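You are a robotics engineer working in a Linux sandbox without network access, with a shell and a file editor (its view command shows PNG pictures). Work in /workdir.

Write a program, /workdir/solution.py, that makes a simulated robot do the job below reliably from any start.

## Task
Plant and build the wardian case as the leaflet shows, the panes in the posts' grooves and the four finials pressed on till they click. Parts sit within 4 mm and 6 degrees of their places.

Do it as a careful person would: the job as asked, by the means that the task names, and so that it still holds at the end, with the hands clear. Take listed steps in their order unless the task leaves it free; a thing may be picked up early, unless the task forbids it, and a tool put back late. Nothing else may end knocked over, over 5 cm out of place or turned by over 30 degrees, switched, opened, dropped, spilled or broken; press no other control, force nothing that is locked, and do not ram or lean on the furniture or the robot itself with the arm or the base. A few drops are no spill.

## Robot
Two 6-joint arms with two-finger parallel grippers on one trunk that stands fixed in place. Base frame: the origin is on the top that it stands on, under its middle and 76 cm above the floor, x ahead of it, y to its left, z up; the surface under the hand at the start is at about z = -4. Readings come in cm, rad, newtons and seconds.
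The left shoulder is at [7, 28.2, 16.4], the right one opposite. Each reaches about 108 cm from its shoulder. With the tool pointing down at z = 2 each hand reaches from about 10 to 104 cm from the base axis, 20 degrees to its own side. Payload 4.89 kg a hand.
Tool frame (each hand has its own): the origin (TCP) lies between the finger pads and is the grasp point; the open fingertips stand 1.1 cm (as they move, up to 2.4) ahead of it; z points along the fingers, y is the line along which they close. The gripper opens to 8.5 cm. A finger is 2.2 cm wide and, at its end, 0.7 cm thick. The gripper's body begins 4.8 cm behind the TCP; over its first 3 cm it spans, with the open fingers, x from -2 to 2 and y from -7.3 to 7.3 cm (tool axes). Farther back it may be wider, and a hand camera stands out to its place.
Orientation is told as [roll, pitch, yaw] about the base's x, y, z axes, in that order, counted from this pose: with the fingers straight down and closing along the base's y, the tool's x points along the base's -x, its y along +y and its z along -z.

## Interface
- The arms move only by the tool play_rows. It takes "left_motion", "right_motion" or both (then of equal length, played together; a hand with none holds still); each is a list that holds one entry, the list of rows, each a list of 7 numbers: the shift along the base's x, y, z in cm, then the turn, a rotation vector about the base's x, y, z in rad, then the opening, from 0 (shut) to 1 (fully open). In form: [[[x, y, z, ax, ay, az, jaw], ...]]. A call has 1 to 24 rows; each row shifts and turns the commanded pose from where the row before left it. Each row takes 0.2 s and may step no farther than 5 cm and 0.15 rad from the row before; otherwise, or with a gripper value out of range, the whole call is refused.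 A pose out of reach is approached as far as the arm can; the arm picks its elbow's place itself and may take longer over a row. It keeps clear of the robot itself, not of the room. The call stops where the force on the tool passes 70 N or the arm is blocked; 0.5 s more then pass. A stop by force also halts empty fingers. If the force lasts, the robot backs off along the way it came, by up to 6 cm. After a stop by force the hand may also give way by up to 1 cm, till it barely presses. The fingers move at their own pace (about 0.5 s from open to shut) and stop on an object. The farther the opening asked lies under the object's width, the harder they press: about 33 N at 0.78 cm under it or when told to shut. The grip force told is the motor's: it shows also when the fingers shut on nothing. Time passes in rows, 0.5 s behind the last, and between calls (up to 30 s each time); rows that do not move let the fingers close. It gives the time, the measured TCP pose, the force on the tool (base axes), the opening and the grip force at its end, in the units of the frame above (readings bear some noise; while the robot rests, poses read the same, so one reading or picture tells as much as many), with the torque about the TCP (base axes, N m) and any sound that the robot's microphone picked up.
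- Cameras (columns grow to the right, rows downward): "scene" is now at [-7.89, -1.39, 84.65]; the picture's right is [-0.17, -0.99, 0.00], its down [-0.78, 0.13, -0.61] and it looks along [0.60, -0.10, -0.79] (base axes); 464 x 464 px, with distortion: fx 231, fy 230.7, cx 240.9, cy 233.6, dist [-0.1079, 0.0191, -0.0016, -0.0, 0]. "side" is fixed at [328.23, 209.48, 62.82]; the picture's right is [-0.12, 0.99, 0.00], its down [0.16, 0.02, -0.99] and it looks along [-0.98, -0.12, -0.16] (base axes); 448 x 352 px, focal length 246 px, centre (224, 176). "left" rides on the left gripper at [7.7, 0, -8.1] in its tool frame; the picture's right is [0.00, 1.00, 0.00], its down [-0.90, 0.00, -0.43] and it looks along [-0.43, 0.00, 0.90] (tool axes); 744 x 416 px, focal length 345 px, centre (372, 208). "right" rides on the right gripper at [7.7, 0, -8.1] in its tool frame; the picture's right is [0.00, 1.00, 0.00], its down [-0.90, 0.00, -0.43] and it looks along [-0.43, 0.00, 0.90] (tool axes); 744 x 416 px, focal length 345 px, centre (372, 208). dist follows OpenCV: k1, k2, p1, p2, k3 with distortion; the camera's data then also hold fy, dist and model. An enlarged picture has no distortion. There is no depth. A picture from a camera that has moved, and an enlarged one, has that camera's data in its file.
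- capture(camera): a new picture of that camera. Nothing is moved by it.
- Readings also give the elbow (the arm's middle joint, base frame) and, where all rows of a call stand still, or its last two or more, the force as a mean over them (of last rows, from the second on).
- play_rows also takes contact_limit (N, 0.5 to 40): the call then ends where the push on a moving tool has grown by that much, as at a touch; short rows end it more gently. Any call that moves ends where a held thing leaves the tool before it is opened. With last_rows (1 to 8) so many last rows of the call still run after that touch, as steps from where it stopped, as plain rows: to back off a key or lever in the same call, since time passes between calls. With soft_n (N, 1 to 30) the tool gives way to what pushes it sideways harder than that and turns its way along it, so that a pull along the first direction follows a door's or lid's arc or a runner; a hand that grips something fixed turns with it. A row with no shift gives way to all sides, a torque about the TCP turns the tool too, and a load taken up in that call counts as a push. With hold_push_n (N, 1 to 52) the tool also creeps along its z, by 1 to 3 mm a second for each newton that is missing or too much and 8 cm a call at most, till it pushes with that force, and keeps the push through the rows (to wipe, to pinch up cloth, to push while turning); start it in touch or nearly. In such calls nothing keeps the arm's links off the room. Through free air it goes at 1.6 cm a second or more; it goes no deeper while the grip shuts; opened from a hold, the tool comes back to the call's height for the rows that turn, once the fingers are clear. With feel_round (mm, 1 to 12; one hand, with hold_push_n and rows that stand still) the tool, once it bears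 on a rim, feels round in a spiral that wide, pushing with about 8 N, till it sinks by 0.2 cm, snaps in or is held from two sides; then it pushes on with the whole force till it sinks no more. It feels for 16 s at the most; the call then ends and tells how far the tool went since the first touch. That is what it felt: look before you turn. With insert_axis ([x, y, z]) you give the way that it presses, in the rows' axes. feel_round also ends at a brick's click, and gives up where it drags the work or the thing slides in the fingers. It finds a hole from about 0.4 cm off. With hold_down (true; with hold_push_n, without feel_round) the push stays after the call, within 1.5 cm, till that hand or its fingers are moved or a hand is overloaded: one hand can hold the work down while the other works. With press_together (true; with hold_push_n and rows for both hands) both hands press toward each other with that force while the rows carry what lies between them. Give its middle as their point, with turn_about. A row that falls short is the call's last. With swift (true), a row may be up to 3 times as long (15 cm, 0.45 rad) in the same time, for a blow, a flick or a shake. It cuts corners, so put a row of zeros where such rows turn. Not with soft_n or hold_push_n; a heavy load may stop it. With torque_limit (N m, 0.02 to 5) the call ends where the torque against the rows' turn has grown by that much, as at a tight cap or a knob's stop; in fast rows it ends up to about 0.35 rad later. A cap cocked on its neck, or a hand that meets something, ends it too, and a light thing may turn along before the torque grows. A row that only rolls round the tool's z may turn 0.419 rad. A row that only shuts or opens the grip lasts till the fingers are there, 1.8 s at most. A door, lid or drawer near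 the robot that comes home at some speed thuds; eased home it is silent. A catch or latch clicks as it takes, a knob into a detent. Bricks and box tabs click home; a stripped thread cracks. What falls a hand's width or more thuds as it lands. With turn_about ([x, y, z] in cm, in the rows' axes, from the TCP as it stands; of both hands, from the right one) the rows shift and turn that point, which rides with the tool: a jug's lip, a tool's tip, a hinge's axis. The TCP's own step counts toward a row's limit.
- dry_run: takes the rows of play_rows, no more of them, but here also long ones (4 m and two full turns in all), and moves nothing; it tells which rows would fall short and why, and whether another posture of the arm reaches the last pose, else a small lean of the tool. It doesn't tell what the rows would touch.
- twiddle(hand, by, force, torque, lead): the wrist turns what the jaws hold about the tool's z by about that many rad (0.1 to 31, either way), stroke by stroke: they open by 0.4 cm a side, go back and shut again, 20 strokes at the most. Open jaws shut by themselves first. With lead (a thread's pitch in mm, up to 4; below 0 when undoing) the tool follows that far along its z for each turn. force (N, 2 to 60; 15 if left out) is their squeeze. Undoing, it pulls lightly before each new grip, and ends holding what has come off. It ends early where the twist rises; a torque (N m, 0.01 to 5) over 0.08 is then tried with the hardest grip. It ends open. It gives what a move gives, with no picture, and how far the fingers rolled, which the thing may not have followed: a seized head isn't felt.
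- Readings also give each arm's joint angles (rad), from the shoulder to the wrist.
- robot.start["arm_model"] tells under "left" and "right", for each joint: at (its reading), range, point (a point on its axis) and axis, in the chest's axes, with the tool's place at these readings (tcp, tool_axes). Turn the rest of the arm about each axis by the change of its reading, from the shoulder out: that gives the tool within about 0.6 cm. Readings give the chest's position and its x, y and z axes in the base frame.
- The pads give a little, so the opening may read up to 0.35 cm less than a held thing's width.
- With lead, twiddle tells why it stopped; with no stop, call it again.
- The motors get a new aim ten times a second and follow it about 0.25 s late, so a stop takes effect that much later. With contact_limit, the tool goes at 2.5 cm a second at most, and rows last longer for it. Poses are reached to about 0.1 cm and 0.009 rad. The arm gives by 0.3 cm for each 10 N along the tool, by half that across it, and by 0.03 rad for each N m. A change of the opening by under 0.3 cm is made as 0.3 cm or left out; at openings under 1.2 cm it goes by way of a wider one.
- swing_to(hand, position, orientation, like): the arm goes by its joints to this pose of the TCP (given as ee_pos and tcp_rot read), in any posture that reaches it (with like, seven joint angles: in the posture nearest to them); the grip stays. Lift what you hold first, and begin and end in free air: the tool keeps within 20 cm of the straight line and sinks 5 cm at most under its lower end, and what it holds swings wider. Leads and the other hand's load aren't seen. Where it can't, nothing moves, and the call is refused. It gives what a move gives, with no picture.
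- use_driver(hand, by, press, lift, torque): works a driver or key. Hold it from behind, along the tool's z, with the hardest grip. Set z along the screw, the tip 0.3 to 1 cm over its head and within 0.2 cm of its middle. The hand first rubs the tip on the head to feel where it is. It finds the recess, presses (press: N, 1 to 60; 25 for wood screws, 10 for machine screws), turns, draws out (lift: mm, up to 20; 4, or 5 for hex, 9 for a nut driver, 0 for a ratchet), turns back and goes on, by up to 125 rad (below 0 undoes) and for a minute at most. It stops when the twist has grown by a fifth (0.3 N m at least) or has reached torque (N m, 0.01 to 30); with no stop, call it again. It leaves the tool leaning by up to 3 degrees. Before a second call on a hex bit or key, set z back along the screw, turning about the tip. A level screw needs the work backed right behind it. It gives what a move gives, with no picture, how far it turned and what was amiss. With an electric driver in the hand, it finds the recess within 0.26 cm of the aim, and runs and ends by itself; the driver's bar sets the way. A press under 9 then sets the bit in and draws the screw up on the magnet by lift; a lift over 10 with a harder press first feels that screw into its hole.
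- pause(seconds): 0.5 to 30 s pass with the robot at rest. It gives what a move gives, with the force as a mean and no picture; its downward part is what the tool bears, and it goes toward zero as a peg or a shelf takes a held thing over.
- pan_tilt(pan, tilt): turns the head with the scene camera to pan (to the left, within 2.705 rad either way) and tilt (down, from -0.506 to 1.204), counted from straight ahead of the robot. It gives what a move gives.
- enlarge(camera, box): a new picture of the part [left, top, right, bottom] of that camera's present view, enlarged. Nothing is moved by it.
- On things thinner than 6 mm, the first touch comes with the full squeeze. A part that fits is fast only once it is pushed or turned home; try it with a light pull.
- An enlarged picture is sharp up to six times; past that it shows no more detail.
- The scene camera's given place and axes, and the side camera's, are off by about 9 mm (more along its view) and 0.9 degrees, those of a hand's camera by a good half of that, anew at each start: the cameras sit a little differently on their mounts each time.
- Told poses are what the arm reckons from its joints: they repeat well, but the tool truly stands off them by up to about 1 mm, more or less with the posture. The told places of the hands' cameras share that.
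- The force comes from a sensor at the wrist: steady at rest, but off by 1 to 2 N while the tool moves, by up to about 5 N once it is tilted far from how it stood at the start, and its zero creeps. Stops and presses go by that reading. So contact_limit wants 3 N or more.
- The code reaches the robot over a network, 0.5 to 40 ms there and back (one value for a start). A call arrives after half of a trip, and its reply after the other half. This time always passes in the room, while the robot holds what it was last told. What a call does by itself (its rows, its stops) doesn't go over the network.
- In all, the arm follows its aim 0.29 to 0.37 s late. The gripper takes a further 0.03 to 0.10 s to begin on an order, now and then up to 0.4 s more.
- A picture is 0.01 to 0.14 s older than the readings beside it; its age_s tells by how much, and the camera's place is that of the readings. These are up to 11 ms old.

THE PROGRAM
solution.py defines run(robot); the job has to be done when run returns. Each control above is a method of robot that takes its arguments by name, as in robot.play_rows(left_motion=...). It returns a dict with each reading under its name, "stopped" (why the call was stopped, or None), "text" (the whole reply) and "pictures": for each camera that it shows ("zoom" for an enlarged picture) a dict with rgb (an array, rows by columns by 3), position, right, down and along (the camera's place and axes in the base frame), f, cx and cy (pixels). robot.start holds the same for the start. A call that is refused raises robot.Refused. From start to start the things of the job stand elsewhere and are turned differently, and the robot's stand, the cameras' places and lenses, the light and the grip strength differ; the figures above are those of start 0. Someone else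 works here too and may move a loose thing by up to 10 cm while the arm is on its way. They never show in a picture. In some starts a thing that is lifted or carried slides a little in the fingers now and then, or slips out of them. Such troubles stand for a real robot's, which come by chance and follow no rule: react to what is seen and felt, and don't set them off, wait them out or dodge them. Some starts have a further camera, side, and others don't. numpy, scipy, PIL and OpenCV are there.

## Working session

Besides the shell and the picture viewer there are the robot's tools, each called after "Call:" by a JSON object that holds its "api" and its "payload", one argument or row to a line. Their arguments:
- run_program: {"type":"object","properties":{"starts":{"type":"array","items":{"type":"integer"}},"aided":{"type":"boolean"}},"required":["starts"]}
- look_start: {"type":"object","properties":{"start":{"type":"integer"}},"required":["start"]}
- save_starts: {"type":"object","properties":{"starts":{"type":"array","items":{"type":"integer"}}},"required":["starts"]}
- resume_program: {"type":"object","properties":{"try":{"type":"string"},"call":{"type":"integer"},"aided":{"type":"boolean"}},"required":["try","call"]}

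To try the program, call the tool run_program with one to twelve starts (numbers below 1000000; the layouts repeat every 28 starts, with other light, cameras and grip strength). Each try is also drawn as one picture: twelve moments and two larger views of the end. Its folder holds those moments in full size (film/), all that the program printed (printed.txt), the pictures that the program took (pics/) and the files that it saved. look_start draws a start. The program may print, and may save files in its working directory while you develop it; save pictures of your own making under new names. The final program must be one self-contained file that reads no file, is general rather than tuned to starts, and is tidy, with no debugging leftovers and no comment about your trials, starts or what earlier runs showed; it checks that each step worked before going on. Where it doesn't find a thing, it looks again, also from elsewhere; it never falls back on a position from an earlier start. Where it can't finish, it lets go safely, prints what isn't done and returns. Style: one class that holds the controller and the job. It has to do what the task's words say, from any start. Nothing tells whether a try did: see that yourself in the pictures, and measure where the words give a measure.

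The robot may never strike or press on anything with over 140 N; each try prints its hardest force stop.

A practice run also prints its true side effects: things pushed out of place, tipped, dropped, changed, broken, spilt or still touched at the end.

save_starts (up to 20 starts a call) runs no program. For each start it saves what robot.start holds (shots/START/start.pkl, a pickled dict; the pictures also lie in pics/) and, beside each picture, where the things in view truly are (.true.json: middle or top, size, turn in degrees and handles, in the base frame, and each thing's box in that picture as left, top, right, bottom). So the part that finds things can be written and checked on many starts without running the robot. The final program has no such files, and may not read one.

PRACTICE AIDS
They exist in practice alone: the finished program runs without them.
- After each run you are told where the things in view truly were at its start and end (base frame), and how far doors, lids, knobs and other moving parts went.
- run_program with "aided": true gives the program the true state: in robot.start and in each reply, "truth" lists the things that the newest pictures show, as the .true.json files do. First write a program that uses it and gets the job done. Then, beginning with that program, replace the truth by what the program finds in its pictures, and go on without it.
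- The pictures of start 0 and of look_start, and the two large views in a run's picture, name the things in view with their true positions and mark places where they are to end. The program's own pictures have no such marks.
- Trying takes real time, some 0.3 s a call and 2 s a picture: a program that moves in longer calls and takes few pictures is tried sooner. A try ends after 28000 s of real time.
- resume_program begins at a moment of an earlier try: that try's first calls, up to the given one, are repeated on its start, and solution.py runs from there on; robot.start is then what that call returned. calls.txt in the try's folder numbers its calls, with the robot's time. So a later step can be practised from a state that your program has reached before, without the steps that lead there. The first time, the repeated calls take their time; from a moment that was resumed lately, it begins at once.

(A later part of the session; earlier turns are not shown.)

```bash
cd /workdir; ls; ls runs | tail -20
```

```text
__pycache__
dev
pics
runs
shots
solution.py
src
start0
tab.py
028_start184
028_start185
028_start186
028_start187
028_start188
028_start189
028_start190
028_start191
029_start197
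029_start198
029_start200
029_start201
029_start202
029_start203
029_start205
029_start206
029_start208
029_start209
029_start210
029_start211
```

```bash
cd /workdir/src; cat build.sh; wc *.py
```

```text
#!/bin/bash
cd /workdir/src; cat a_geom.py b_vis.py c_ctl.py d_job.py > ../dev/main.py
if [ "$1" = final ]; then cp ../dev/main.py ../solution.py; else cat ../dev/main.py hooks.py $1 > ../solution.py; fi
python3 -m py_compile ../solution.py
  265  1877 12524 a_geom.py
  196  1412 10826 b_vis.py
  671  4655 38050 c_ctl.py
  297  1652 15043 d_job.py
   64   331  4897 hooks.py
   14    40   873 x_drop.py
   21    80  1413 x_drop2.py
   19    76  1341 x_drop3.py
    8    15   437 x_leaf.py
   12    53   685 x_models.py
    3     7   111 x_survey.py
 1570 10198 86200 total
```

```bash
cd /workdir; cat > /tmp/m.py <<'E'
import glob
from PIL import Image, ImageDraw
fs=sorted(glob.glob('runs/029_start*/leaflet.png'))
print(len(fs))
ims=[Image.open(f).convert('RGB') for f in fs]
w,h=ims[0].size
print(w,h)
for k in range(2):
    M=Image.new('RGB',(w*3,h*2))
    for i,(im,f) in enumerate(list(zip(ims,fs))[k*6:k*6+6]):
        d=ImageDraw.Draw(im); d.text((3,3),f.split('/')[1],fill=(255,0,0))
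        M.paste(im,((i%3)*w,(i//3)*h))
    M.save(f'/tmp/leaf{k}.png')
E
python3 /tmp/m.py
```

```text
12
928 464
```

```bash
cd /workdir/src; cat a_geom.py b_vis.py
```

```text
"""Plants and builds the wardian case as its leaflet shows.

The left arm does all the work.  The plinth is found first and serves to calibrate the hand camera
and the scene camera.  Each part is then found by its colour and outline, taken with a grasp that
is planned against everything near it, measured in the fingers, lowered by touch and checked in its
seat.  Lengths are in cm, angles in rad, and poses are 4 x 4 matrices in the base frame unless
they are said to be in the kit frame (origin at the middle of the plinth's top, y toward its plate).
"""
import contextlib
import functools
import itertools
import math
from types import SimpleNamespace as Record

import cv2
import numpy as np
from scipy.linalg import block_diag
from scipy.optimize import least_squares
from scipy.spatial.transform import Rotation

X, Y, Z = np.eye(3)
inv, norm = np.linalg.inv, np.linalg.norm


class Trouble(Exception):
    """A step did not work out."""


# ---------------------------------------------------------------- geometry

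def pose(place=(0, 0, 0), turn=(0, 0, 0)):
    T = np.eye(4)
    T[:3, :3] = cv2.Rodrigues(np.array(turn, float))[0]
    T[:3, 3] = place
    return T


def pose_along(place, z, x):
    """The pose with this z axis whose x axis lies as near to x as it can."""
    y = np.cross(z, x)
    y /= norm(y)
    T = pose(place)
    T[:3, :3] = np.c_[np.cross(y, z), y, z]
    return T


def raised(T, height):
    return pose(height * Z) @ T


def moved(T, points):
    """Points under one pose, or under each of a stack of poses."""
    shift = T[..., None, :3, 3] if T.ndim == 3 else T[:3, 3]
    return np.asarray(points) @ np.swapaxes(T[..., :3, :3], -1, -2) + shift


def nudged(T, frame, steps):
    """T after each of the steps (shift and turn), which are told in the given frame."""
    D = np.tile(np.eye(4), (len(steps), 1, 1))
    D[:, :3, :3] = Rotation.from_rotvec(steps[:, 3:]).as_matrix()
    D[:, :3, 3] = steps[:, :3]
    return frame @ D @ (inv(frame) @ T)


def step_between(A, B):
    """The shift and the turn, in base axes, that lead from A to B."""
    return np.r_[B[:3, 3] - A[:3, 3], Rotation.from_matrix(B[:3, :3] @ A[:3, :3].T).as_rotvec()]


def heading(angle):
    return np.array([math.cos(angle), math.sin(angle), 0.0])


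def around(count, span=2 * math.pi):
    return np.arange(count) * span / count


def ramp(value, low, high):
    return np.clip((value - low) / (high - low), 0, 1)


def box(x, y, z):
    """A box as its lowest and highest corner; a single number stands for that much either way."""
    return np.sort([(-v, v) if np.isscalar(v) else v for v in (x, y, z)], axis=1).T.astype(float)


def corners(bounds):
    return np.array(list(itertools.product(*bounds.T)))


def skin(bounds, spacing):
    """Points all over a box's faces."""
    lines = [np.linspace(a, b, math.ceil((b - a) / spacing) + 1) for a, b in bounds.T]
    points = np.array(list(itertools.product(*lines)))
    return points[((points == bounds[0]) | (points == bounds[1])).any(1)]


def turned(*profile):
    """The corners of a convex turned piece, from (height, radius) pairs."""
    return np.array([r * heading(a) + h * Z for h, r in profile for a in around(24)])


def bar(a, b, half):
    return moved(pose_along(a, np.subtract(b, a) / math.dist(a, b), Z),
                 corners(box(half, half, (0, math.dist(a, b)))))


def solids(placed):
    """(pose, box) pairs packed for the distance and line-of-sight tests."""
    axes, half = np.array([T[:3, :3] for T, _ in placed]), np.array([(b[1] - b[0]) / 2 for _, b in placed])
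    middle, span = np.array([moved(T, b.mean(0)) for T, b in placed]), (np.abs(axes) * half[:, None]).sum(2)
    return Record(axes=axes, middle=middle, half=half, low=middle - span, high=middle + span)


def gaps(points, boxes, rows=slice(None)):
    """The signed distance of each point (columns) from each box (rows)."""
    into = boxes.axes[rows].swapaxes(1, 2)
    beyond = np.abs(into @ points.T - into @ boxes.middle[rows, :, None]) - boxes.half[rows, :, None]
    return np.sqrt((np.maximum(beyond, 0) ** 2).sum(1)) + np.minimum(beyond.max(1), 0)


def hidden(points, eye, boxes, balls):
    """Which points a box or a ball (x, y, z, radius) hides from the eye."""
    way = eye - points
    start = (points - boxes.middle[:, None]) @ boxes.axes
    slope = way @ boxes.axes + 1e-9
    half = np.maximum(boxes.half[:, None] - 0.1, 0.02) * np.sign(slope)
    enter, leave = ((-half - start) / slope).max(2), ((half - start) / slope).min(2)
    behind_box = (enter < leave) & (leave > 0) & (leave < 1)
    offset = balls[:, None, :3] - points
    along = np.clip((offset * way).sum(2) / (way * way).sum(1), 0, 1)
    behind_ball = norm(offset - along[..., None] * way, axis=2) < balls[:, 3:]
    return behind_box.any(0) | behind_ball.any(0)


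# ---------------------------------------------------------------- the hand

def fingertip(width):
    """How far the fingertips stand ahead of the TCP at this opening."""
    return 2.4 - 5.715 + math.sqrt(5.715 ** 2 - (width / 2 - 0.6) ** 2)


@functools.lru_cache(maxsize=64)
def hand_shape(width):
    """The hand in its tool frame: boxes, and balls on them that include a safety margin."""
    tip, pad = fingertip(width), width / 2
    fingers, body = [], [box(2, 4.1, (-10.4, -4.8)), box(2.9, 2.9, (-14, -10.3)),
                         box((-5.4, -3), 2, (-12, -8.2)), box((3, 7), 1, (-12.6, -10.4)),
                         box((6.8, 9.9), 3, (-11.4, -8.2))]
    for side in (1, -1):
        fingers += [box(1.1, (side * pad, side * (pad + 0.7)), (tip - 3.8, tip)),
                    box(1.1, (side * (pad + 0.7), side * (pad + 1.4)), (tip - 3.8, tip - 0.5))]
        body += [box(1.4, (side * (pad + 0.6), side * (3.7 + 0.3 * width)), (-3.2, -1.3)),
                 box(1.6, (side * (pad + 0.6), side * (4.9 + 0.25 * width)), (-4.8, -3.2)),
                 box(1.9, (side * 4.1, side * (6.2 + 0.16 * width)), (-9.2, -4.8))]
    balls = [(*p, 0) for b in fingers for p in skin(b, 0.75)]
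    balls += [(*p, 0.5) for b in body for p in skin(b, 1.6)]
    return Record(boxes=fingers + body, balls=np.array(balls))


# ---------------------------------------------------------------- the kit

def kind(pieces, boxes, width, spins, radius=None, entry=0.0, clear=False, marks=(), leaves=()):
    """A kind of part, with its origin at the middle of its foot and z up when it stands.

    pieces: convex coloured pieces that make its outline; boxes: the room that it takes;
    width: between the fingers; spins: how many turns about z leave it the same (24: round);
    radius: the height of its axis when it lies; entry: how far over its seat it first meets it;
    clear: it hides nothing; marks: flat convex patches that face up;
    leaves: balls (height, radius) on its axis that hide some of its own outline.
    """
    top = max(points[:, 2].max() for points, _ in pieces or marks)
    return Record(pieces=pieces, boxes=boxes, width=width, spins=spins, radius=radius, entry=entry, clear=clear,
                  marks=marks, leaves=leaves, middle=top / 2 * Z, corners=np.vstack([corners(b) for b in boxes]))


def pot(colour, height, leaves=()):
    return kind([(turned((0, 1.1), (0.25, 1.26), (2.25, 1.42)), colour), (turned((2.25, 1.54), (3.25, 1.54)), colour)],
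                [box(1.54, 1.54, (0, 3.3)), box(1.2, 1.2, (3.3, height))], 3.08, 24, 1.54, 1.0,
                marks=[(turned((3.22, 1.3)), 'dark')], leaves=leaves)


def pane(half):
    edging = [box(half, 0.15, (0, 0.3)), box(half, 0.15, (8.1, 8.4)),
              box((-half, 0.3 - half), 0.15, (0, 8.4)), box((half - 0.3, half), 0.15, (0, 8.4))]
    return kind([(corners(b), 'copper') for b in edging], [box(half, 0.15, (0, 8.4))], 0.29, 2,
                entry=8.5, clear=True)


def top_frame():
    rails = [b for s in (1, -1) for b in (box(7.6, (s * 3.7, s * 5.6), (0, 0.8)),
                                          box((s * 5.7, s * 7.6), 5.6, (0, 0.8)))]
    return kind([(corners(b), 'teal') for b in rails], rails, 1.89, 2, entry=1.8)


def roof():
    teal = [bar((-2.2, 0, 4.22), (2.2, 0, 4.22), 0.1)]
    for s in (1, -1):
        teal += [corners(b) for b in (box(5, (s * 3.6, s * 4.2), (0.7, 1)), box((s * 5.6, s * 6.2), 3, (0.7, 1)),
                                      box(5.6, (s * 3.15, s * 3.58), (0, 1)), box((s * 5.15, s * 5.6), 3.58, (0, 1)))]
        teal += [bar((s * 5.45, t * 3.45, 1.1), (s * 2.2, 0, 4.22), 0.1) for t in (1, -1)]
    knob = turned((4.7, 0.5), (5.05, 0.9), (6.13, 0.9), (6.4, 0.64))
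    return kind([(p, 'teal') for p in teal] + [(knob, 'brass')],
                [box(6.2, 4.2, (0, 2.2)), box(4.3, 2.3, (2.2, 4.4)), box(0.9, 0.9, (4.4, 6.4))],
                1.8, 2, entry=0.7, clear=True)


def plinth():
    rims = ([corners(box(8.2, 6.2, 0))] + [corners(box(0.64, 0.64, 0)) + (x, y, 0) for x, y in CORNERS]
            + [turned((0, 1.42)) + (x, y, 0) for x, y in WELLS])
    return kind([], [box(8.2, 6.2, (-2.4, 0))], 0, 2, marks=[(rim, 'plain') for rim in rims])


# In the kit frame: the heights of the board and the table, the case's corners and the pots' wells.
BOARD, TABLE = -2.4, -3.6
CORNERS = [(6.6, -4.6), (6.6, 4.6), (-6.6, -4.6), (-6.6, 4.6)]
WELLS = [(3.6, 0), (0, 0), (-3.6, 0)]

KINDS = {
    'red pot': pot('red', 6.0), 'green pot': pot('green', 6.8), 'yellow pot': pot('yellow', 6.1, [(4.7, 1.3)]),
    'post': kind([(corners(box(0.95, 0.95, (1.4, 9.9))), 'teal'), (corners(box(0.6, 0.6, (0, 1.4))), 'teal'),
                  (turned((9.9, 0.38), (11.5, 0.38), (11.7, 0.3)), 'brass')],
                 [box(0.95, 0.95, (1.4, 9.9)), box(0.4, 0.4, (0, 11.7))], 1.89, 4, 0.95, 1.4),
    'long pane': pane(6.0), 'short pane': pane(4.0), 'frame': top_frame(), 'roof': roof(),
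    'finial': kind([(turned((0, 0.75), (1.3, 0.75), (1.6, 0.42)), 'brass'),
                    (turned((1.6, 0.42), (2.0, 0.56), (2.35, 0.42), (2.7, 0.1)), 'brass')],
                   [box(0.75, 0.75, (0, 1.5)), box(0.5, 0.5, (1.5, 2.7))], 1.48, 24, 0.75, 0.9),
    'pin': kind([(turned((0.1, 0.38), (0.82, 0.38), (1.0, 0.3)), 'brass')], [box(0.4, 0.4, (0, 1))], 0, 24),
    'plinth': plinth(),
}
POTS = ('red pot', 'green pot', 'yellow pot')

# What gives a loose part away: a colour, that colour's height on it, and how far the part may be from it.
SIGNS = [('frame', 'teal', 0.4, 2.2), ('roof', 'brass', 5.7, 0.8), ('roof', 'teal', 2.0, 2.2),
         ('red pot', 'red', 1.9, 2.2), ('green pot', 'green', 1.9, 2.2), ('yellow pot', 'yellow', 1.9, 2.2),
         ('post', 'teal', 5.0, 2.2), ('finial', 'brass', 1.4, 1.0)]

# The racks that the kit comes in, and all else that is fixed to its board, in the kit frame.
STORES = {'post': [(15.9 + 6.2 * i, 5.8, BOARD) for i in range(4)],
          'long pane': [(31.8, y, BOARD) for y in (-10.5, -2.5)],
          'short pane': [(17.8, y, BOARD) for y in (-10.5, -2.5)],
          'frame': [(0, -15.8, -1.2)]}
TOPS = [box(80, 80, (-10, TABLE)), box(39, (-22, 10), (TABLE, BOARD)), box(8.2, 6.2, (BOARD, 0))]
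FIXTURES = (TOPS + [box((s * 6.2, s * 9), (t * 4.2, t * 7), (BOARD, -1.2)) for s in (1, -1) for t in (1, -1)]
            + [box((x - 1.2, x + 1.2), (y - 1.2, y + 1.2), (z, -1)) for x, y, z in STORES['post']]
            + [box((x - half, x + half), (y - 0.65, y + 0.65), (z, -0.4))
               for name, half in (('long pane', 6.6), ('short pane', 4.6)) for x, y, z in STORES[name]]
            + [box((x - 0.5, x + 0.5), (-22, -9.6), (BOARD, -1.2)) for x in (3.3, -3.3)])

# The leaflet's steps in their order, with each part's seats in the kit frame.  Seen from the
# plate, the red plant stands on the left, the green one in the middle, the yellow one on the right.
STEPS = ([(name, [pose((x, y, -1))]) for name, (x, y) in zip(POTS, WELLS)]
         + [('post', [pose((x, y, -1.4)) for x, y in CORNERS]),
            ('long pane', [pose((0, y, 0)) for y in (-4.6, 4.6)]),
            ('short pane', [pose((x, 0, 0), Z * math.pi / 2) for x in (6.6, -6.6)]),
            ('frame', [pose((0, 0, 8.5))]),
            ('finial', [pose((x, y, 9.4)) for x, y in CORNERS]),
            ('roof', [pose((0, 0, 8.6))])])

# Where to try, one place after the other, when a part catches at the mouth of its seat.
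SPIRAL = [radius * heading(a + turn) for radius, turn, count in ((0, 0, 1), (0.14, 0, 6), (0.26, 0.26, 12))
          for a in around(count)]

# The robot's own stand, and the room beyond the right edge of the work.
SURROUNDINGS = [box((-60, 15.2), 90, (-20, 0)), box((20, 130), (-90, -38), (-10, 70))]


# ---------------------------------------------------------------- pictures

def log_chroma(rgb):
    """log(R/G), log(G/B) and log brightness; the first two hardly change in shadow."""
    light = np.log(cv2.GaussianBlur(rgb.astype(np.float32), (0, 0), 1.0) + 10)
    return np.dstack([light[..., 0] - light[..., 1], light[..., 1] - light[..., 2], light.mean(2)])


# How much a pixel looks like each material, from its chroma less that of the board and from how
# much darker it is than its surroundings.  Teal paint mirrors the wood at a flat angle and pales
# in glare, so darkness and a cool tint count for it too.
COLOURS = {
    'teal': lambda a, b, dark: (0.5 * ramp(0.5 * b - a, 0.08, 0.25) * ramp(b, 0.35, 0.15)
                                + 0.5 * ramp(dark - a - 0.5 * np.minimum(b, 0), 0.2, 0.55)),
    'brass': lambda a, b, dark: ramp(b, 0.12, 0.45) * ramp(a, -0.35, -0.2),
    'copper': lambda a, b, dark: ramp(a + b, 0.15, 0.55) * ramp(a, 0.03, 0.2),
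    'red': lambda a, b, dark: ramp(a - 0.5 * b, 0.1, 0.65),
    'green': lambda a, b, dark: ramp(b - a, 0.2, 0.7) * ramp(-a, 0.1, 0.3) * ramp(b, -0.1, 0.15),
    'yellow': lambda a, b, dark: ramp(b - np.maximum(a, 0), 0.1, 0.5) * ramp(a, -0.35, -0.2),
    'dark': lambda a, b, dark: ramp(dark, 0.3, 1.1) * ramp(np.hypot(a + 0.15, b + 0.25), 0.7, 0.3),
    'plain': lambda a, b, dark: 0 * a,
}

# How far, in cm, a part may appear out of place in each camera in spite of the calibration.
DRIFT = {'left': 0.02, 'scene': 0.06}


def develop(view, board_colour):
    """Prepares a picture for matching."""
    view.maps = {}
    view.light = np.log(cv2.GaussianBlur(view.rgb.astype(np.float32), (0, 0), 0.8) + 20)
    view.chroma = log_chroma(view.rgb) - board_colour
    shade = view.chroma[..., 2]
    around_it = cv2.dilate(cv2.blur(shade, (9, 9)), np.ones((61, 61), np.uint8))
    view.dark = cv2.blur(around_it, (31, 31)) - shade


def likeness(view, colour, blur=0.0):
    """The picture as a map of one material, blurred by some pixels."""
    key = colour, round(blur)
    if key not in view.maps:
        plain = np.float32(COLOURS[colour](view.chroma[..., 0], view.chroma[..., 1], view.dark))
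        view.maps[key] = cv2.GaussianBlur(plain, (0, 0), key[1]) if key[1] else plain
    return view.maps[key]


def project(view, points):
    local = (points - view.pose[:3, 3]) @ view.pose[:3, :3]
    return view.f * local[..., :2] / np.maximum(local[..., 2:], 0.5) + view.centre


def on_level(view, pixel, z):
    ray = view.pose[:3, :3] @ np.r_[(pixel - view.centre) / view.f, 1]
    return view.pose[:3, 3] + ray * (z - view.pose[2, 3]) / ray[2]


def sample(image, pixels):
    """The image's values at a 2-d array of places."""
    return cv2.remap(image, np.float32(pixels), None, cv2.INTER_LINEAR, borderMode=cv2.BORDER_REPLICATE)


def outline(view, shape, T, blockers, spacing):
    """The part's outline where it shows: points in its own frame, inward normals and colours."""
    sight = view.pose[:3, 3] - moved(T, shape.middle)
    scale = view.f / norm(sight)
    marks = shape.marks if sight @ T[:3, 2] > 0.3 * norm(sight) else ()
    hulls, found = [], []
    for number, (points, colour) in enumerate((*shape.pieces, *marks)):
        flat = project(view, moved(T, points))
        order = cv2.convexHull(np.float32(flat), returnPoints=False)[:, 0]
        points, flat = points[order], flat[order]
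        edge = np.roll(flat, -1, 0) - flat
        length = norm(edge, axis=1) + 1e-9
        inward = edge[:, ::-1] * (-1, 1) / length[:, None]
        hulls.append((inward, (inward * flat).sum(1)))
        ends = np.cumsum(length)
        at = np.arange(0.5, ends[-1] / (spacing * scale)) * spacing * scale
        i = np.minimum(np.searchsorted(ends, at), len(ends) - 1)
        share = ((ends[i] - at) / length[i])[:, None]
        found.append((share * points[i] + (1 - share) * np.roll(points, -1, 0)[i], inward[i],
                      [colour] * len(i), [number] * len(i)))
    points, normals, colours, numbers = (np.concatenate(column) for column in zip(*found))
    placed = moved(T, points)
    pixels = project(view, placed)
    keep = (pixels > 4).all(1) & (pixels < np.subtract(view.rgb.shape[1::-1], 5)).all(1)
    leaves = [(*moved(T, height * Z), radius) for height, radius in shape.leaves]
    keep &= ~hidden(placed, view.pose[:3, 3], blockers, np.vstack([view.balls, *leaves]))
    outside = pixels - normals * (1 + 0.08 * scale)
    for inward, offsets in hulls[:len(shape.pieces)]:
        keep &= (outside @ inward.T < offsets).any(1) | (numbers >= len(shape.pieces))
    return Record(view=view, scale=scale, points=points[keep], normals=normals[keep], colours=colours[keep])


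def contrast(line, pixels, depth):
    """The evidence for the outline at these pixels: its material inside only, or at least an edge."""
    depth = max(depth * line.scale, 1.5)
    inside, outside = pixels + depth * line.normals, pixels - depth * line.normals
    edge = np.abs(sample(line.view.light, inside) - sample(line.view.light, outside)).max(2)
    result = np.minimum(edge, 0.25) * np.where(line.colours == 'plain', 3.0, 0.8)
    for colour in set(line.colours):
        mine = line.colours == colour
        field = likeness(line.view, colour, 0.5 * depth)
        rise = sample(field, inside[:, mine]) - sample(field, outside[:, mine])
        result[:, mine] += np.maximum(rise, 0.2 * rise)
    return result


def find_edges(line, T, radius):
    """For each outline point the nearest good edge in the picture: its place and its worth."""
    reach = max(radius * line.scale, 2.5)
    steps = np.linspace(-1.2, 1.2, 31) * reach
    pixels = project(line.view, moved(T, line.points)) + steps[:, None, None] * line.normals
    sideways = line.normals[:, ::-1] * (-1, 1) * max(1.0, 0.03 * line.scale)
    gradient = norm(sum(np.exp(sample(line.view.light, pixels + k * sideways + line.normals))
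                        - np.exp(sample(line.view.light, pixels + k * sideways - line.normals))
                        for k in (-1, 0, 1)), axis=2)
    worth = contrast(line, pixels, 0.07)[1:-1]
    before, here, after = gradient[:-2], gradient[1:-1], gradient[2:]
    score = (np.sqrt(here) * np.clip(worth, 0, 0.6) * ((here >= before) & (here > after))
             * np.exp(-(steps[1:-1, None] / reach) ** 2))
    best = score.argmax(0), np.arange(len(line.points))
    curve = np.minimum(before[best] - 2 * here[best] + after[best], -1e-6)
    fine = np.clip(0.5 * (before[best] - after[best]) / curve, -0.5, 0.5) * (steps[1] - steps[0])
    line.edges = pixels[1:-1][best] + fine[:, None] * line.normals
    line.worth = ramp(worth[best], 0.08, 0.38) * (score[best] > 0)
    return line


def misses(lines, poses):
    """How far, in cm, each outline point lies from its edge under each pose."""
    return np.hstack([((project(k.view, moved(poses, k.points)) - k.edges) * k.normals).sum(2) / k.scale
                      for k in lines])


def fit(views, blockers, shape, guesses, reach, slack, frame=None):
    """The pose near one of the guesses in which the shape's outline matches the pictures best.

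    reach (how far to search) and slack (how far it is likely to be off) are shifts and turns in
    the frame, by default level axes through the part's middle.  support is the matched share.
    """
    def lines_at(T, spacing):
        lines = [outline(v, shape, T, b, spacing) for v, b in zip(views, blockers)]
        return [k for k in lines if len(k.points)]

    def search(guess, axes):
        lines, chance = lines_at(guess, 0.15 + 0.05 * size), np.random.default_rng(0)
        count = int(np.clip(np.prod(1 + reach * np.repeat((1, size), 3) / 0.14), 60, 2500))
        steps = chance.uniform(-1, 1, (count, 6)) * reach
        for depth, spread in ((0.3, 0.15), (0.2, 0.06), (0.12, 0)):
            poses = nudged(guess, axes, steps)
            score = sum(contrast(k, project(k.view, moved(poses, k.points)), depth).sum(1) for k in lines)
            score = score / (sum(len(k.points) for k in lines) + 5) - 0.01 * ((steps / slack) ** 2).sum(1)
            steps = steps[np.argsort(-score)[:10]].repeat(20, 0)
            steps += chance.normal(size=steps.shape) * reach * spread
        return score.max(), guess, axes, steps[0]

    def refine(guess, axes, step, radii):
        """Draws the outline onto the edges; each picture may also be shifted a little as a whole."""
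        for radius in radii:
            T = nudged(guess, axes, step[None])[0]
            lines = [find_edges(k, T, radius) for k in lines_at(T, 0.12)]
            if not lines:
                return Record(support=0.0, pose=guess, lines=[])
            worth, shifts = np.hstack([k.worth for k in lines]), block_diag(*(k.normals.T for k in lines))
            spread = np.r_[slack, np.repeat([DRIFT[k.view.camera] for k in lines], 2)]
            state = np.r_[step, np.zeros(len(shifts))]
            for _ in range(4):
                miss = misses(lines, nudged(guess, axes, state[:6] + 1e-4 * np.eye(7, 6, -1)))
                slope, miss = np.vstack([(miss[1:] - miss[0]) / 1e-4, shifts]), miss[0] + state[6:] @ shifts
                weighted = slope * worth / (1 + (3 * miss / radius) ** 2) / 0.12 ** 2
                state -= np.linalg.solve(weighted @ slope.T + np.diag(spread ** -2.0),
                                         weighted @ miss + state / spread ** 2)
            step = state[:6]
        support = (worth * ramp(np.abs(miss), 0.12, 0.05)).sum() / (len(worth) + 10)
        return Record(support=support - 0.004 * ((state / spread) ** 2).sum(), lines=lines,
                      pose=nudged(guess, axes, step[None])[0])

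    reach, slack = np.array(reach), np.array(slack)
    size = norm(shape.corners - shape.middle, axis=1).max()
    starts = [(T, pose(moved(T, shape.middle)) if frame is None else frame) for T in guesses]
    rough = sorted((search(*start) for start in starts if reach.any()), key=lambda r: -r[0])
    rough = rough[:4] + [r for r in rough[4:] if upright(r[1])][:1]
    fits = [refine(*starts[0], np.zeros(6), (0.15, 0.12))] + [refine(*r[1:], (0.3, 0.2, 0.12, 0.12)) for r in rough]
    return max(fits, key=lambda found: found.support)


def blobs(view, colour, explained, smallest):
    """The middles of the patches of a colour, of at least so many pixels, outside the explained hulls."""
    mask = np.uint8(likeness(view, colour) > 0.7)
    for hull in explained:
        cv2.fillConvexPoly(mask, cv2.convexHull(np.int32(np.clip(project(view, hull), -4000, 4000))), 0)
    count, labels = cv2.connectedComponents(cv2.dilate(mask, np.ones((5, 5), np.uint8)))
    patches = [np.argwhere((labels == i) & (mask > 0))[:, ::-1] for i in range(1, count)]
    return [(p.min(0) + p.max(0)) / 2 for p in sorted(patches, key=len, reverse=True)[:6] if len(p) >= smallest]
```

```bash
cd /workdir/src; sed -n 1,340p c_ctl.py
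```

```text
def spot_plinth(view):
    """Likely poses of the plinth: oblongs of its size, darker and redder than the wood on all sides."""
    cell, origin = 0.4, np.array([10.0, -45.0])
    grid = np.dstack([*np.meshgrid(np.arange(250), np.arange(225)), np.zeros((225, 250))]) * cell
    a, b, shade = np.moveaxis(sample(view.chroma, project(view, grid + (*origin, -1))), 2, 0)
    u, v = np.meshgrid(*[np.arange(-36, 37) * cell] * 2)
    peaks = []

    def mean(field, mask):
        return cv2.filter2D(field, -1, np.float32(mask / mask.sum()))

    for yaw in around(18, math.pi) - math.pi / 2:
        x, y = u * math.cos(yaw) + v * math.sin(yaw), v * math.cos(yaw) - u * math.sin(yaw)
        inner = (np.abs(x) < 7.8) & (np.abs(y) < 5.8)
        sides = [(np.abs(s * x - 10.4) < 1.2) & (np.abs(y) < 6) for s in (1, -1)]
        sides += [(np.abs(s * y - 8.2) < 1.2) & (np.abs(x) < 8) for s in (1, -1)]
        red, dark = mean(a - b, inner), mean(-shade, inner)
        score = sum(np.minimum(np.minimum(red - mean(a - b, side), 0.5 * (dark + mean(shade, side))), 0.2)
                    for side in sides) - np.sqrt(np.abs(mean((a - b) ** 2, inner) - red ** 2))
        for _ in range(3):
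            row, column = np.unravel_index(score.argmax(), score.shape)
            peaks.append((score.max(), pose((*(origin + (column * cell, row * cell)), -0.4), Z * yaw)))
            cv2.circle(score, (int(column), int(row)), 20, -9, -1)
    poses = []
    for _, T in sorted(peaks, key=lambda peak: -peak[0]):
        if all(norm(T[:3, 3] - other[:3, 3]) > 8 for other in poses):
            poses.append(T)
    return poses[:3]


# ---------------------------------------------------------------- grasps

def upright(T):
    return T[2, 2] > 0.9


def levelled(T):
    return pose(T[:3, 3], Z * math.atan2(T[1, 0], T[0, 0]))


def new_part(name, T):
    return Record(name=name, shape=KINDS[name], pose=T, seated=False, moved_aside=False)


def off_seat(T, seat):
    """How far a pose is beside and over a seat, and how much it leans."""
    shift = T[:3, 3] - seat[:3, 3]
    return norm(shift[:2]), shift[2], norm(T[:3, 2] - seat[:3, 2])


def in_seat(part, seat):
    beside, over, lean = off_seat(part.pose, seat)
    highest = (moved(part.pose, part.shape.corners) - moved(seat, part.shape.corners))[:, 2].max()
    return beside < 0.35 and lean < 0.09 and over > -1.0 and highest < 0.35


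def lowest(shape, T):
    return min(moved(T, points)[:, 2].min() for points, _ in shape.pieces)


def lying(shape, place, angle):
    """The part on its side with its middle over the place and its top toward the angle."""
    return pose_along(place + shape.radius * Z - heading(angle) * shape.middle[2], heading(angle), Z)


def resting_poses(shape, view, pixel, height, level):
    """The ways in which a part may stand or lie on a level if its point at that height shows at this pixel."""
    foot = on_level(view, pixel, level + height) - height * Z
    poses = [pose(foot, Z * a) for a in around({2: 12, 4: 3, 24: 1}[shape.spins], 2 * math.pi / shape.spins)]
    if shape.radius:
        poses += [lying(shape, on_level(view, pixel, level + shape.radius) - shape.radius * Z, a) for a in around(10)]
    return poses


def grasps(part, anyhow):
    """Ways to take the part: the tool's pose, the width held, and a cost.

    anyhow: also those that serve only to lay it elsewhere.
    """
    shape, T, ways = part.shape, part.pose, []

    def add(pad, depth, toward, leans, width=shape.width, cost=0.0):
        """Pads at a point and fingertips deeper by depth; the hand leans toward a direction."""
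        toward = heading(math.atan2(toward[1], toward[0]))
        for lean, side in itertools.product(np.radians(leans), (1, -1)):
            z = -Z * math.cos(lean) - toward * math.sin(lean)
            deep = depth(lean) if callable(depth) else depth
            tool = pose_along(pad + z * (deep - fingertip(width)), z, side * toward)
            ways.append(Record(tool=tool, width=width, cost=cost + 0.5 * abs(lean) + 0.1 * side * toward[0]))

    def over_ground(lean):
        return min(0.8, (shape.radius - 0.13 - 1.1 * abs(math.sin(lean))) / math.cos(lean))

    x, y, axis = T[:3, 0], T[:3, 1], T[:3, 2]
    wide = (0, 10, -10, 20, -20, 28, -28, 35, -35, 42, -42)
    if not upright(T):
        if part.name == 'finial':
            for along, lean in ((1.0, 20), (0.85, 25), (0.7, 30)):
                add(moved(T, along * Z), over_ground, axis, (lean,), cost=-0.2)
            body = moved(T, np.vstack([points for points, _ in shape.pieces]) - 0.9 * Z) - T[:3, 3]
            for angle, aside in itertools.product(around(8, math.pi) if anyhow else (), (0, 0.6, -0.6)):
                toward = pose(turn=Z * angle)[:3, :3] @ axis
                across = body @ np.cross(Z, toward)
                pad = moved(T, 0.9 * Z) + np.cross(Z, toward) * (across.max() + across.min()) / 2 + aside * toward
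                askew = (0, 0.25, 0.6, 1.0, 0.6)[round(math.asin(math.sin(angle)) * 8 / math.pi)]
                for leans, cost in (((0,), askew), ((14, -14), 1.4 * askew), ((28, -28), 0.8 + 2 * askew)):
                    add(pad, over_ground, toward, leans, np.ptp(across), cost + 0.5 * abs(aside))
        elif part.name == 'post':
            add(moved(T, 6.6 * Z), over_ground, axis, (35, 25, 15, 0, -20))
        else:
            add(moved(T, 2.75 * Z), over_ground, axis, (45, 35, 55), cost=-0.4)
            add(moved(T, 2.75 * Z), over_ground, axis, (20, 0, -20))
            add(moved(T, 2.75 * Z), 0.35, axis, (0, 10, -10), cost=0.4)
    elif part.name == 'post':
        for toward in (x, y):
            add(moved(T, 6.8 * Z), 0.9, toward, wide)
    elif 'pane' in part.name:
        for along in (0, 1.1, -1.1, 2.2, -2.2):
            for height, depth, leans, cost in ((5.7, 1.2, wide[:-2], 0), (6.6, 1.2, wide, 0.2), (7.3, 0.8, wide, 0.8)):
                add(moved(T, (along, 0, height)), depth, x, leans, cost=cost + 0.08 * abs(along))
    elif part.name == 'frame':
        for rail, (depth, cost) in itertools.product((4.65, -4.65), ((0.3, 0), (-0.1, 0.8))):
            add(moved(T, rail * Y), depth, x, (0,), cost=cost - 0.02 * moved(T, rail * Y)[1])
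    else:
        height = {'roof': 4.95, 'finial': 0.4}.get(part.name, 1.6)
        for angle in around(12, math.pi):
            add(moved(T, height * Z), 0.0, moved(T, heading(angle)) - T[:3, 3], (0,))
            if part.name in POTS:
                add(moved(T, 2.7 * Z), 0.8, heading(angle), (20, -20), cost=0.3)
    return ways


# ---------------------------------------------------------------- the robot and its job

class CaseBuilder:
    HOVER = 7.5      # how far over a grasp the hand stops to look
    SLIDE = 3.0      # how far a part may have slid down in the fingers before it is measured
    TIGHT = 0.1      # the least room that a plan must leave round the hand, as long as there is a choice
    ROOMY = 0.7      # room beyond which more is no better
    SEEN = 0.45      # the share of an outline that has to match
    SURE = 0.62      # the share from which no other place is tried for a part
    BETTER = 0.06    # how much more of it has to match before a part counts as having shifted

    def __init__(self, robot):
        self.robot, self.reply = robot, robot.start
        chest = pose(robot.start['chest position'])
        chest[:3, :3] = np.transpose(robot.start['chest axes'])
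        self.arms = {side: self.read_arm(robot.start['arm_model'][side], chest) for side in ('left', 'right')}
        self.lenses = {name: self.read_picture(robot.start['pictures'][name]) for name in ('left', 'scene')}
        self.lenses['left'].pose = inv(self.tool()) @ self.lenses['left'].pose
        self.mount_error = {name: np.eye(4) for name in self.lenses}
        self.board_colour = {name: np.zeros(3, np.float32) for name in self.lenses}
        self.opening = 8.5
        self.tight = self.TIGHT
        self.sounds = ''
        self.kit = None                    # the kit frame's pose
        self.parts = []
        self.held = self.grasp = None      # the part in the fingers, and its pose in the tool frame
        self.taken_at = self.home = None   # the tool's pose and the part's pose at the latest grasp
        self.unlucky = []                  # the tool's poses at grasps after which there was trouble

    # ------------------------------------------------------------ the arm's model

    @staticmethod
    def read_arm(model, chest):
        used = [i for i, axis in enumerate(model['axis']) if any(axis)]
        axes = np.array(model['axis'])[used] @ chest[:3, :3].T
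        tool = pose(model['tcp'])
        tool[:3, :3] = Rotation.from_matrix(np.transpose(model['tool_axes'])).as_matrix()
        points, axes = moved(chest, np.array(model['point'])[used]), axes / norm(axes, axis=1)[:, None]
        links = np.diff(np.vstack([points, (chest @ tool)[:3, 3]]), axis=0)
        low, high = np.transpose(model['range'])[:, used] + ((0.15,), (-0.15,))
        low[2], low[4], high[4] = 0.22, 0.4, math.pi - 0.4
        return Record(used=used, at=np.array(model['at'])[used], low=low, high=high, points=points, axes=axes,
                      tool=chest @ tool, sideways=links[:4].sum(0) @ axes[1],
                      lengths=(*norm(np.cross(links[1:3], axes[1]), axis=1), links[3:5].sum(0) @ axes[4],
                               -links[4:].sum(0) @ axes[5]))

    def tool(self, side='left'):
        T = pose(self.reply[side + '_ee_pos'])
        T[:3, :3] = Rotation.from_euler('xyz', self.reply[side + '_tcp_rot']).as_matrix() * (-1, 1, -1)
        return T

    def joints(self):
        return np.array(self.reply['left_joint angles'])[self.arms['left'].used]

    def forward(self, joints, side='left'):
        """The tool's pose at these joint angles, a point on each joint's axis, and the axes."""
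        arm, T, points, axes = self.arms[side], np.eye(4), [], []
        for point, axis, angle in zip(arm.points, arm.axes, joints - arm.at):
            points.append(moved(T, point))
            axes.append(T[:3, :3] @ axis)
            joint = pose(turn=axis * angle)
            joint[:3, 3] = point - joint[:3, :3] @ point
            T = T @ joint
        return T @ arm.tool, np.array(points), np.array(axes)

    def inverse(self, goal):
        """The left arm's joints for a pose, elbow up and well within their ranges; else None."""
        arm, x, z = self.arms['left'], goal[:3, 0], goal[:3, 2]
        upper, fore, wrist, hand = arm.lengths
        centre = goal[:3, 3] - hand * z - arm.points[0]
        pan = math.atan2(centre[1], centre[0]) - math.asin(arm.sideways / max(math.hypot(*centre[:2]), 20))
        ahead, across = heading(pan), heading(pan + math.pi / 2)
        axis = np.cross(z, across)
        axis /= norm(axis) + 1e-9
        out, up = (centre - wrist * axis) @ ahead, (centre - wrist * axis)[2]
        elbow = math.acos(np.clip((out ** 2 + up ** 2 - upper ** 2 - fore ** 2) / (2 * upper * fore), -1, 1))
        shoulder = math.atan2(out, up) - math.atan2(fore * math.sin(elbow), upper + fore * math.cos(elbow))
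        joints = np.array([-pan, shoulder, elbow, shoulder + elbow + math.atan2(axis[2], axis @ ahead),
                           math.acos(-z @ across), math.atan2(np.cross(axis, x) @ z, -axis @ x)])
        return joints if ((joints > arm.low) & (joints < arm.high)).all() else None

    def arm_balls(self, T, joints):
        """Balls that cover the wrist and the forearm."""
        points = self.forward(joints)[1]
        wrist = moved(T, np.outer(np.arange(14, 27, 3), -Z))
        links = np.vstack([np.linspace(wrist[-1], points[4], 3), np.linspace(points[4], points[3], 3),
                           np.linspace(points[3], points[2], 6)])
        return np.vstack([np.c_[wrist, [4.1] * len(wrist)], np.c_[links, [6.0] * len(links)]])

    # ------------------------------------------------------------ what is in the way

    def obstacles(self, parts=None, but=None, opaque=False):
        """The fixed things and these parts (else all that are known) as (pose, box) pairs."""
        parts = [p for p in (self.parts if parts is None else parts)
                 if p is not but and p is not self.held and not (opaque and p.shape.clear)]
        return ([(self.kit, b) for b in FIXTURES] + [(p.pose, b) for p in parts for b in p.shape.boxes]
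                + [(np.eye(4), b) for b in SURROUNDINGS] + [(self.tool('right'), box((-6, 10.5), 8, (-32, 3)))])

    def room(self, T, joints, opening, boxes, floor=-99.0, load=None):
        """The least gap between the arm, with its load, and the boxes; the floor may be nearly touched."""
        balls = hand_shape(round(opening, 1)).balls
        if load is not None:
            balls = np.vstack([balls, np.c_[load, np.zeros(len(load))]])
        arm, points = self.arm_balls(T, joints), moved(T, balls[:, :3])
        least = (gaps(arm[:, :3], boxes) - arm[:, 3]).min(1)
        near = (boxes.low < points.max(0) + 3).all(1) & (boxes.high > points.min(0) - 3).all(1)
        least[near] = np.minimum(least[near], (gaps(points, boxes, near) - balls[:, 3]).min(1))
        ground = (boxes.high[:, 2] < floor + 0.25) & (least > -0.05)
        return min(2.5, np.where(ground, np.maximum(least, self.ROOMY), least).min())

    def ease(self, tool, opening, boxes, floor, rise):
        """The room on a way straight down to the tool pose; less near a joint's end, negative out of reach."""
        arm, joints, over = self.arms['left'], self.inverse(tool), self.inverse(raised(tool, rise))
        if joints is None or over is None:
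            return -9.0
        least = min(self.ROOMY, self.TIGHT + 3 * np.min([(q - arm.low, arm.high - q) for q in (joints, over)]))
        for height in (0, 2, 5):
            if least >= self.tight:
                least = min(least, self.room(raised(tool, height), joints, opening, boxes, floor))
        return least

    @contextlib.contextmanager
    def allowing(self, tight):
        """Lets plans use up some of the hand's safety margin."""
        before, self.tight = self.tight, tight
        try:
            yield
        finally:
            self.tight = before

    def out_of_sight(self, part, tool, boxes):
        """Whether anything, even glass, is between the hand camera and the part."""
        eye = moved(tool, self.lenses['left'].pose[:3, 3])
        return hidden(moved(part.pose, part.shape.middle)[None], eye, boxes, np.empty((0, 4)))[0]

    def plan_put(self, part, grasp, width, goals, boxes, spin=True):
        """The best of the goal poses, in any of the part's like turns, for a part held in this way."""
        shape, ways, best = part.shape, [], None
        for rank, goal in enumerate(goals):
            for angle in around(shape.spins if spin and upright(goal) else 1):
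                seat = goal @ pose(turn=Z * angle)
                tool = seat @ inv(grasp)
                backward = max(0.0, -tool[0, 2]) + max(0.0, tool[1, 2])
                ways.append((0.2 * rank + 0.05 * (1 + tool[0, 0]) + 0.3 * backward, seat, tool))
        for cost, seat, tool in sorted(ways, key=lambda way: way[0]):
            if best and self.ROOMY - cost <= best.worth:
                break
            if tool[2, 2] < 0 and tool[1, 2] < 0.6:
                drop = 0.3 if part.name == 'finial' and upright(seat) else 0.0      # it slides down its pin
                room = self.ease(raised(tool, drop), width + 1.3, boxes, lowest(shape, seat), shape.entry + 5)
                if room >= self.tight and (not best or room - cost > best.worth):
                    best = Record(seat=seat, worth=room - cost)
        return best

    def plan(self, part, goals=(), boxes=None):
        """The best grasp from which the part can be brought to one of the goals, if any; else None."""
        boxes = boxes or solids(self.obstacles(but=part))
        floor, best = lowest(part.shape, part.pose), Record(worth=-9)
        ways = grasps(part, anyhow=not any(map(upright, goals)))
        for way in ways:
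            way.cost += 0.25 * sum(norm((way.tool - T) * (4, 4, 4, 1)) < 1.2 for T in self.unlucky)
            way.cost += 0.3 * self.out_of_sight(part, raised(way.tool, self.HOVER), boxes)
        for way in sorted(ways, key=lambda way: way.cost):
            if self.ROOMY - way.cost <= best.worth + 0.1:
                break
            options = []
            for margin, cost in ((0.5, 0.5), (0.8, 0.3), (1.2, 0.12), (1.7, 0.0)):
                room = self.ease(way.tool, way.width + margin, boxes, floor, self.HOVER)
                if room < self.tight:
                    break
                options.append((room - cost - way.cost, way.width + margin))
            if options and max(options)[0] > best.worth:
                way.worth, way.opening = max(options)
                if goals:
                    put = self.plan_put(part, inv(way.tool) @ part.pose, way.width, goals, boxes)
                    way.worth = min(way.worth, put.worth + 0.3 - way.cost) if put else -9
                best = max(best, way, key=lambda option: option.worth)
        return best if best.worth > -9 else None

    # ------------------------------------------------------------ moving

    def play(self, steps, side='left', **options):
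        """Plays rows of shifts and turns; tells whether a touch ended them."""
        jaw = self.opening / 8.5 if side == 'left' else 1.0
        rows = [[*map(float, step), float(np.clip(jaw, 0, 1))] for step in steps]
        for first in range(0, len(rows), 24):
            try:
                self.reply = self.robot.play_rows(**{side + '_motion': [rows[first:first + 24]]}, **options)
            except self.robot.Refused as refusal:
                raise Trouble(str(refusal)) from refusal
            self.sounds += str(self.reply.get('heard', ''))
            stopped = self.reply['stopped']
            if self.held and self.reply['left_grip_width'] < 0.5 * self.held.shape.width and not self.opening:
                raise Trouble(f'the {self.held.name} slipped from the fingers')
            if stopped and 'as much as was asked' not in stopped:
                raise Trouble(stopped)
            if stopped:
                return True
        return False

    def set_jaws(self, opening):
        self.opening = opening
        self.play(np.zeros((2, 6)))
        return self.reply['left_grip_width']

    def straight(self, goal, stride=2.0, **options):
```

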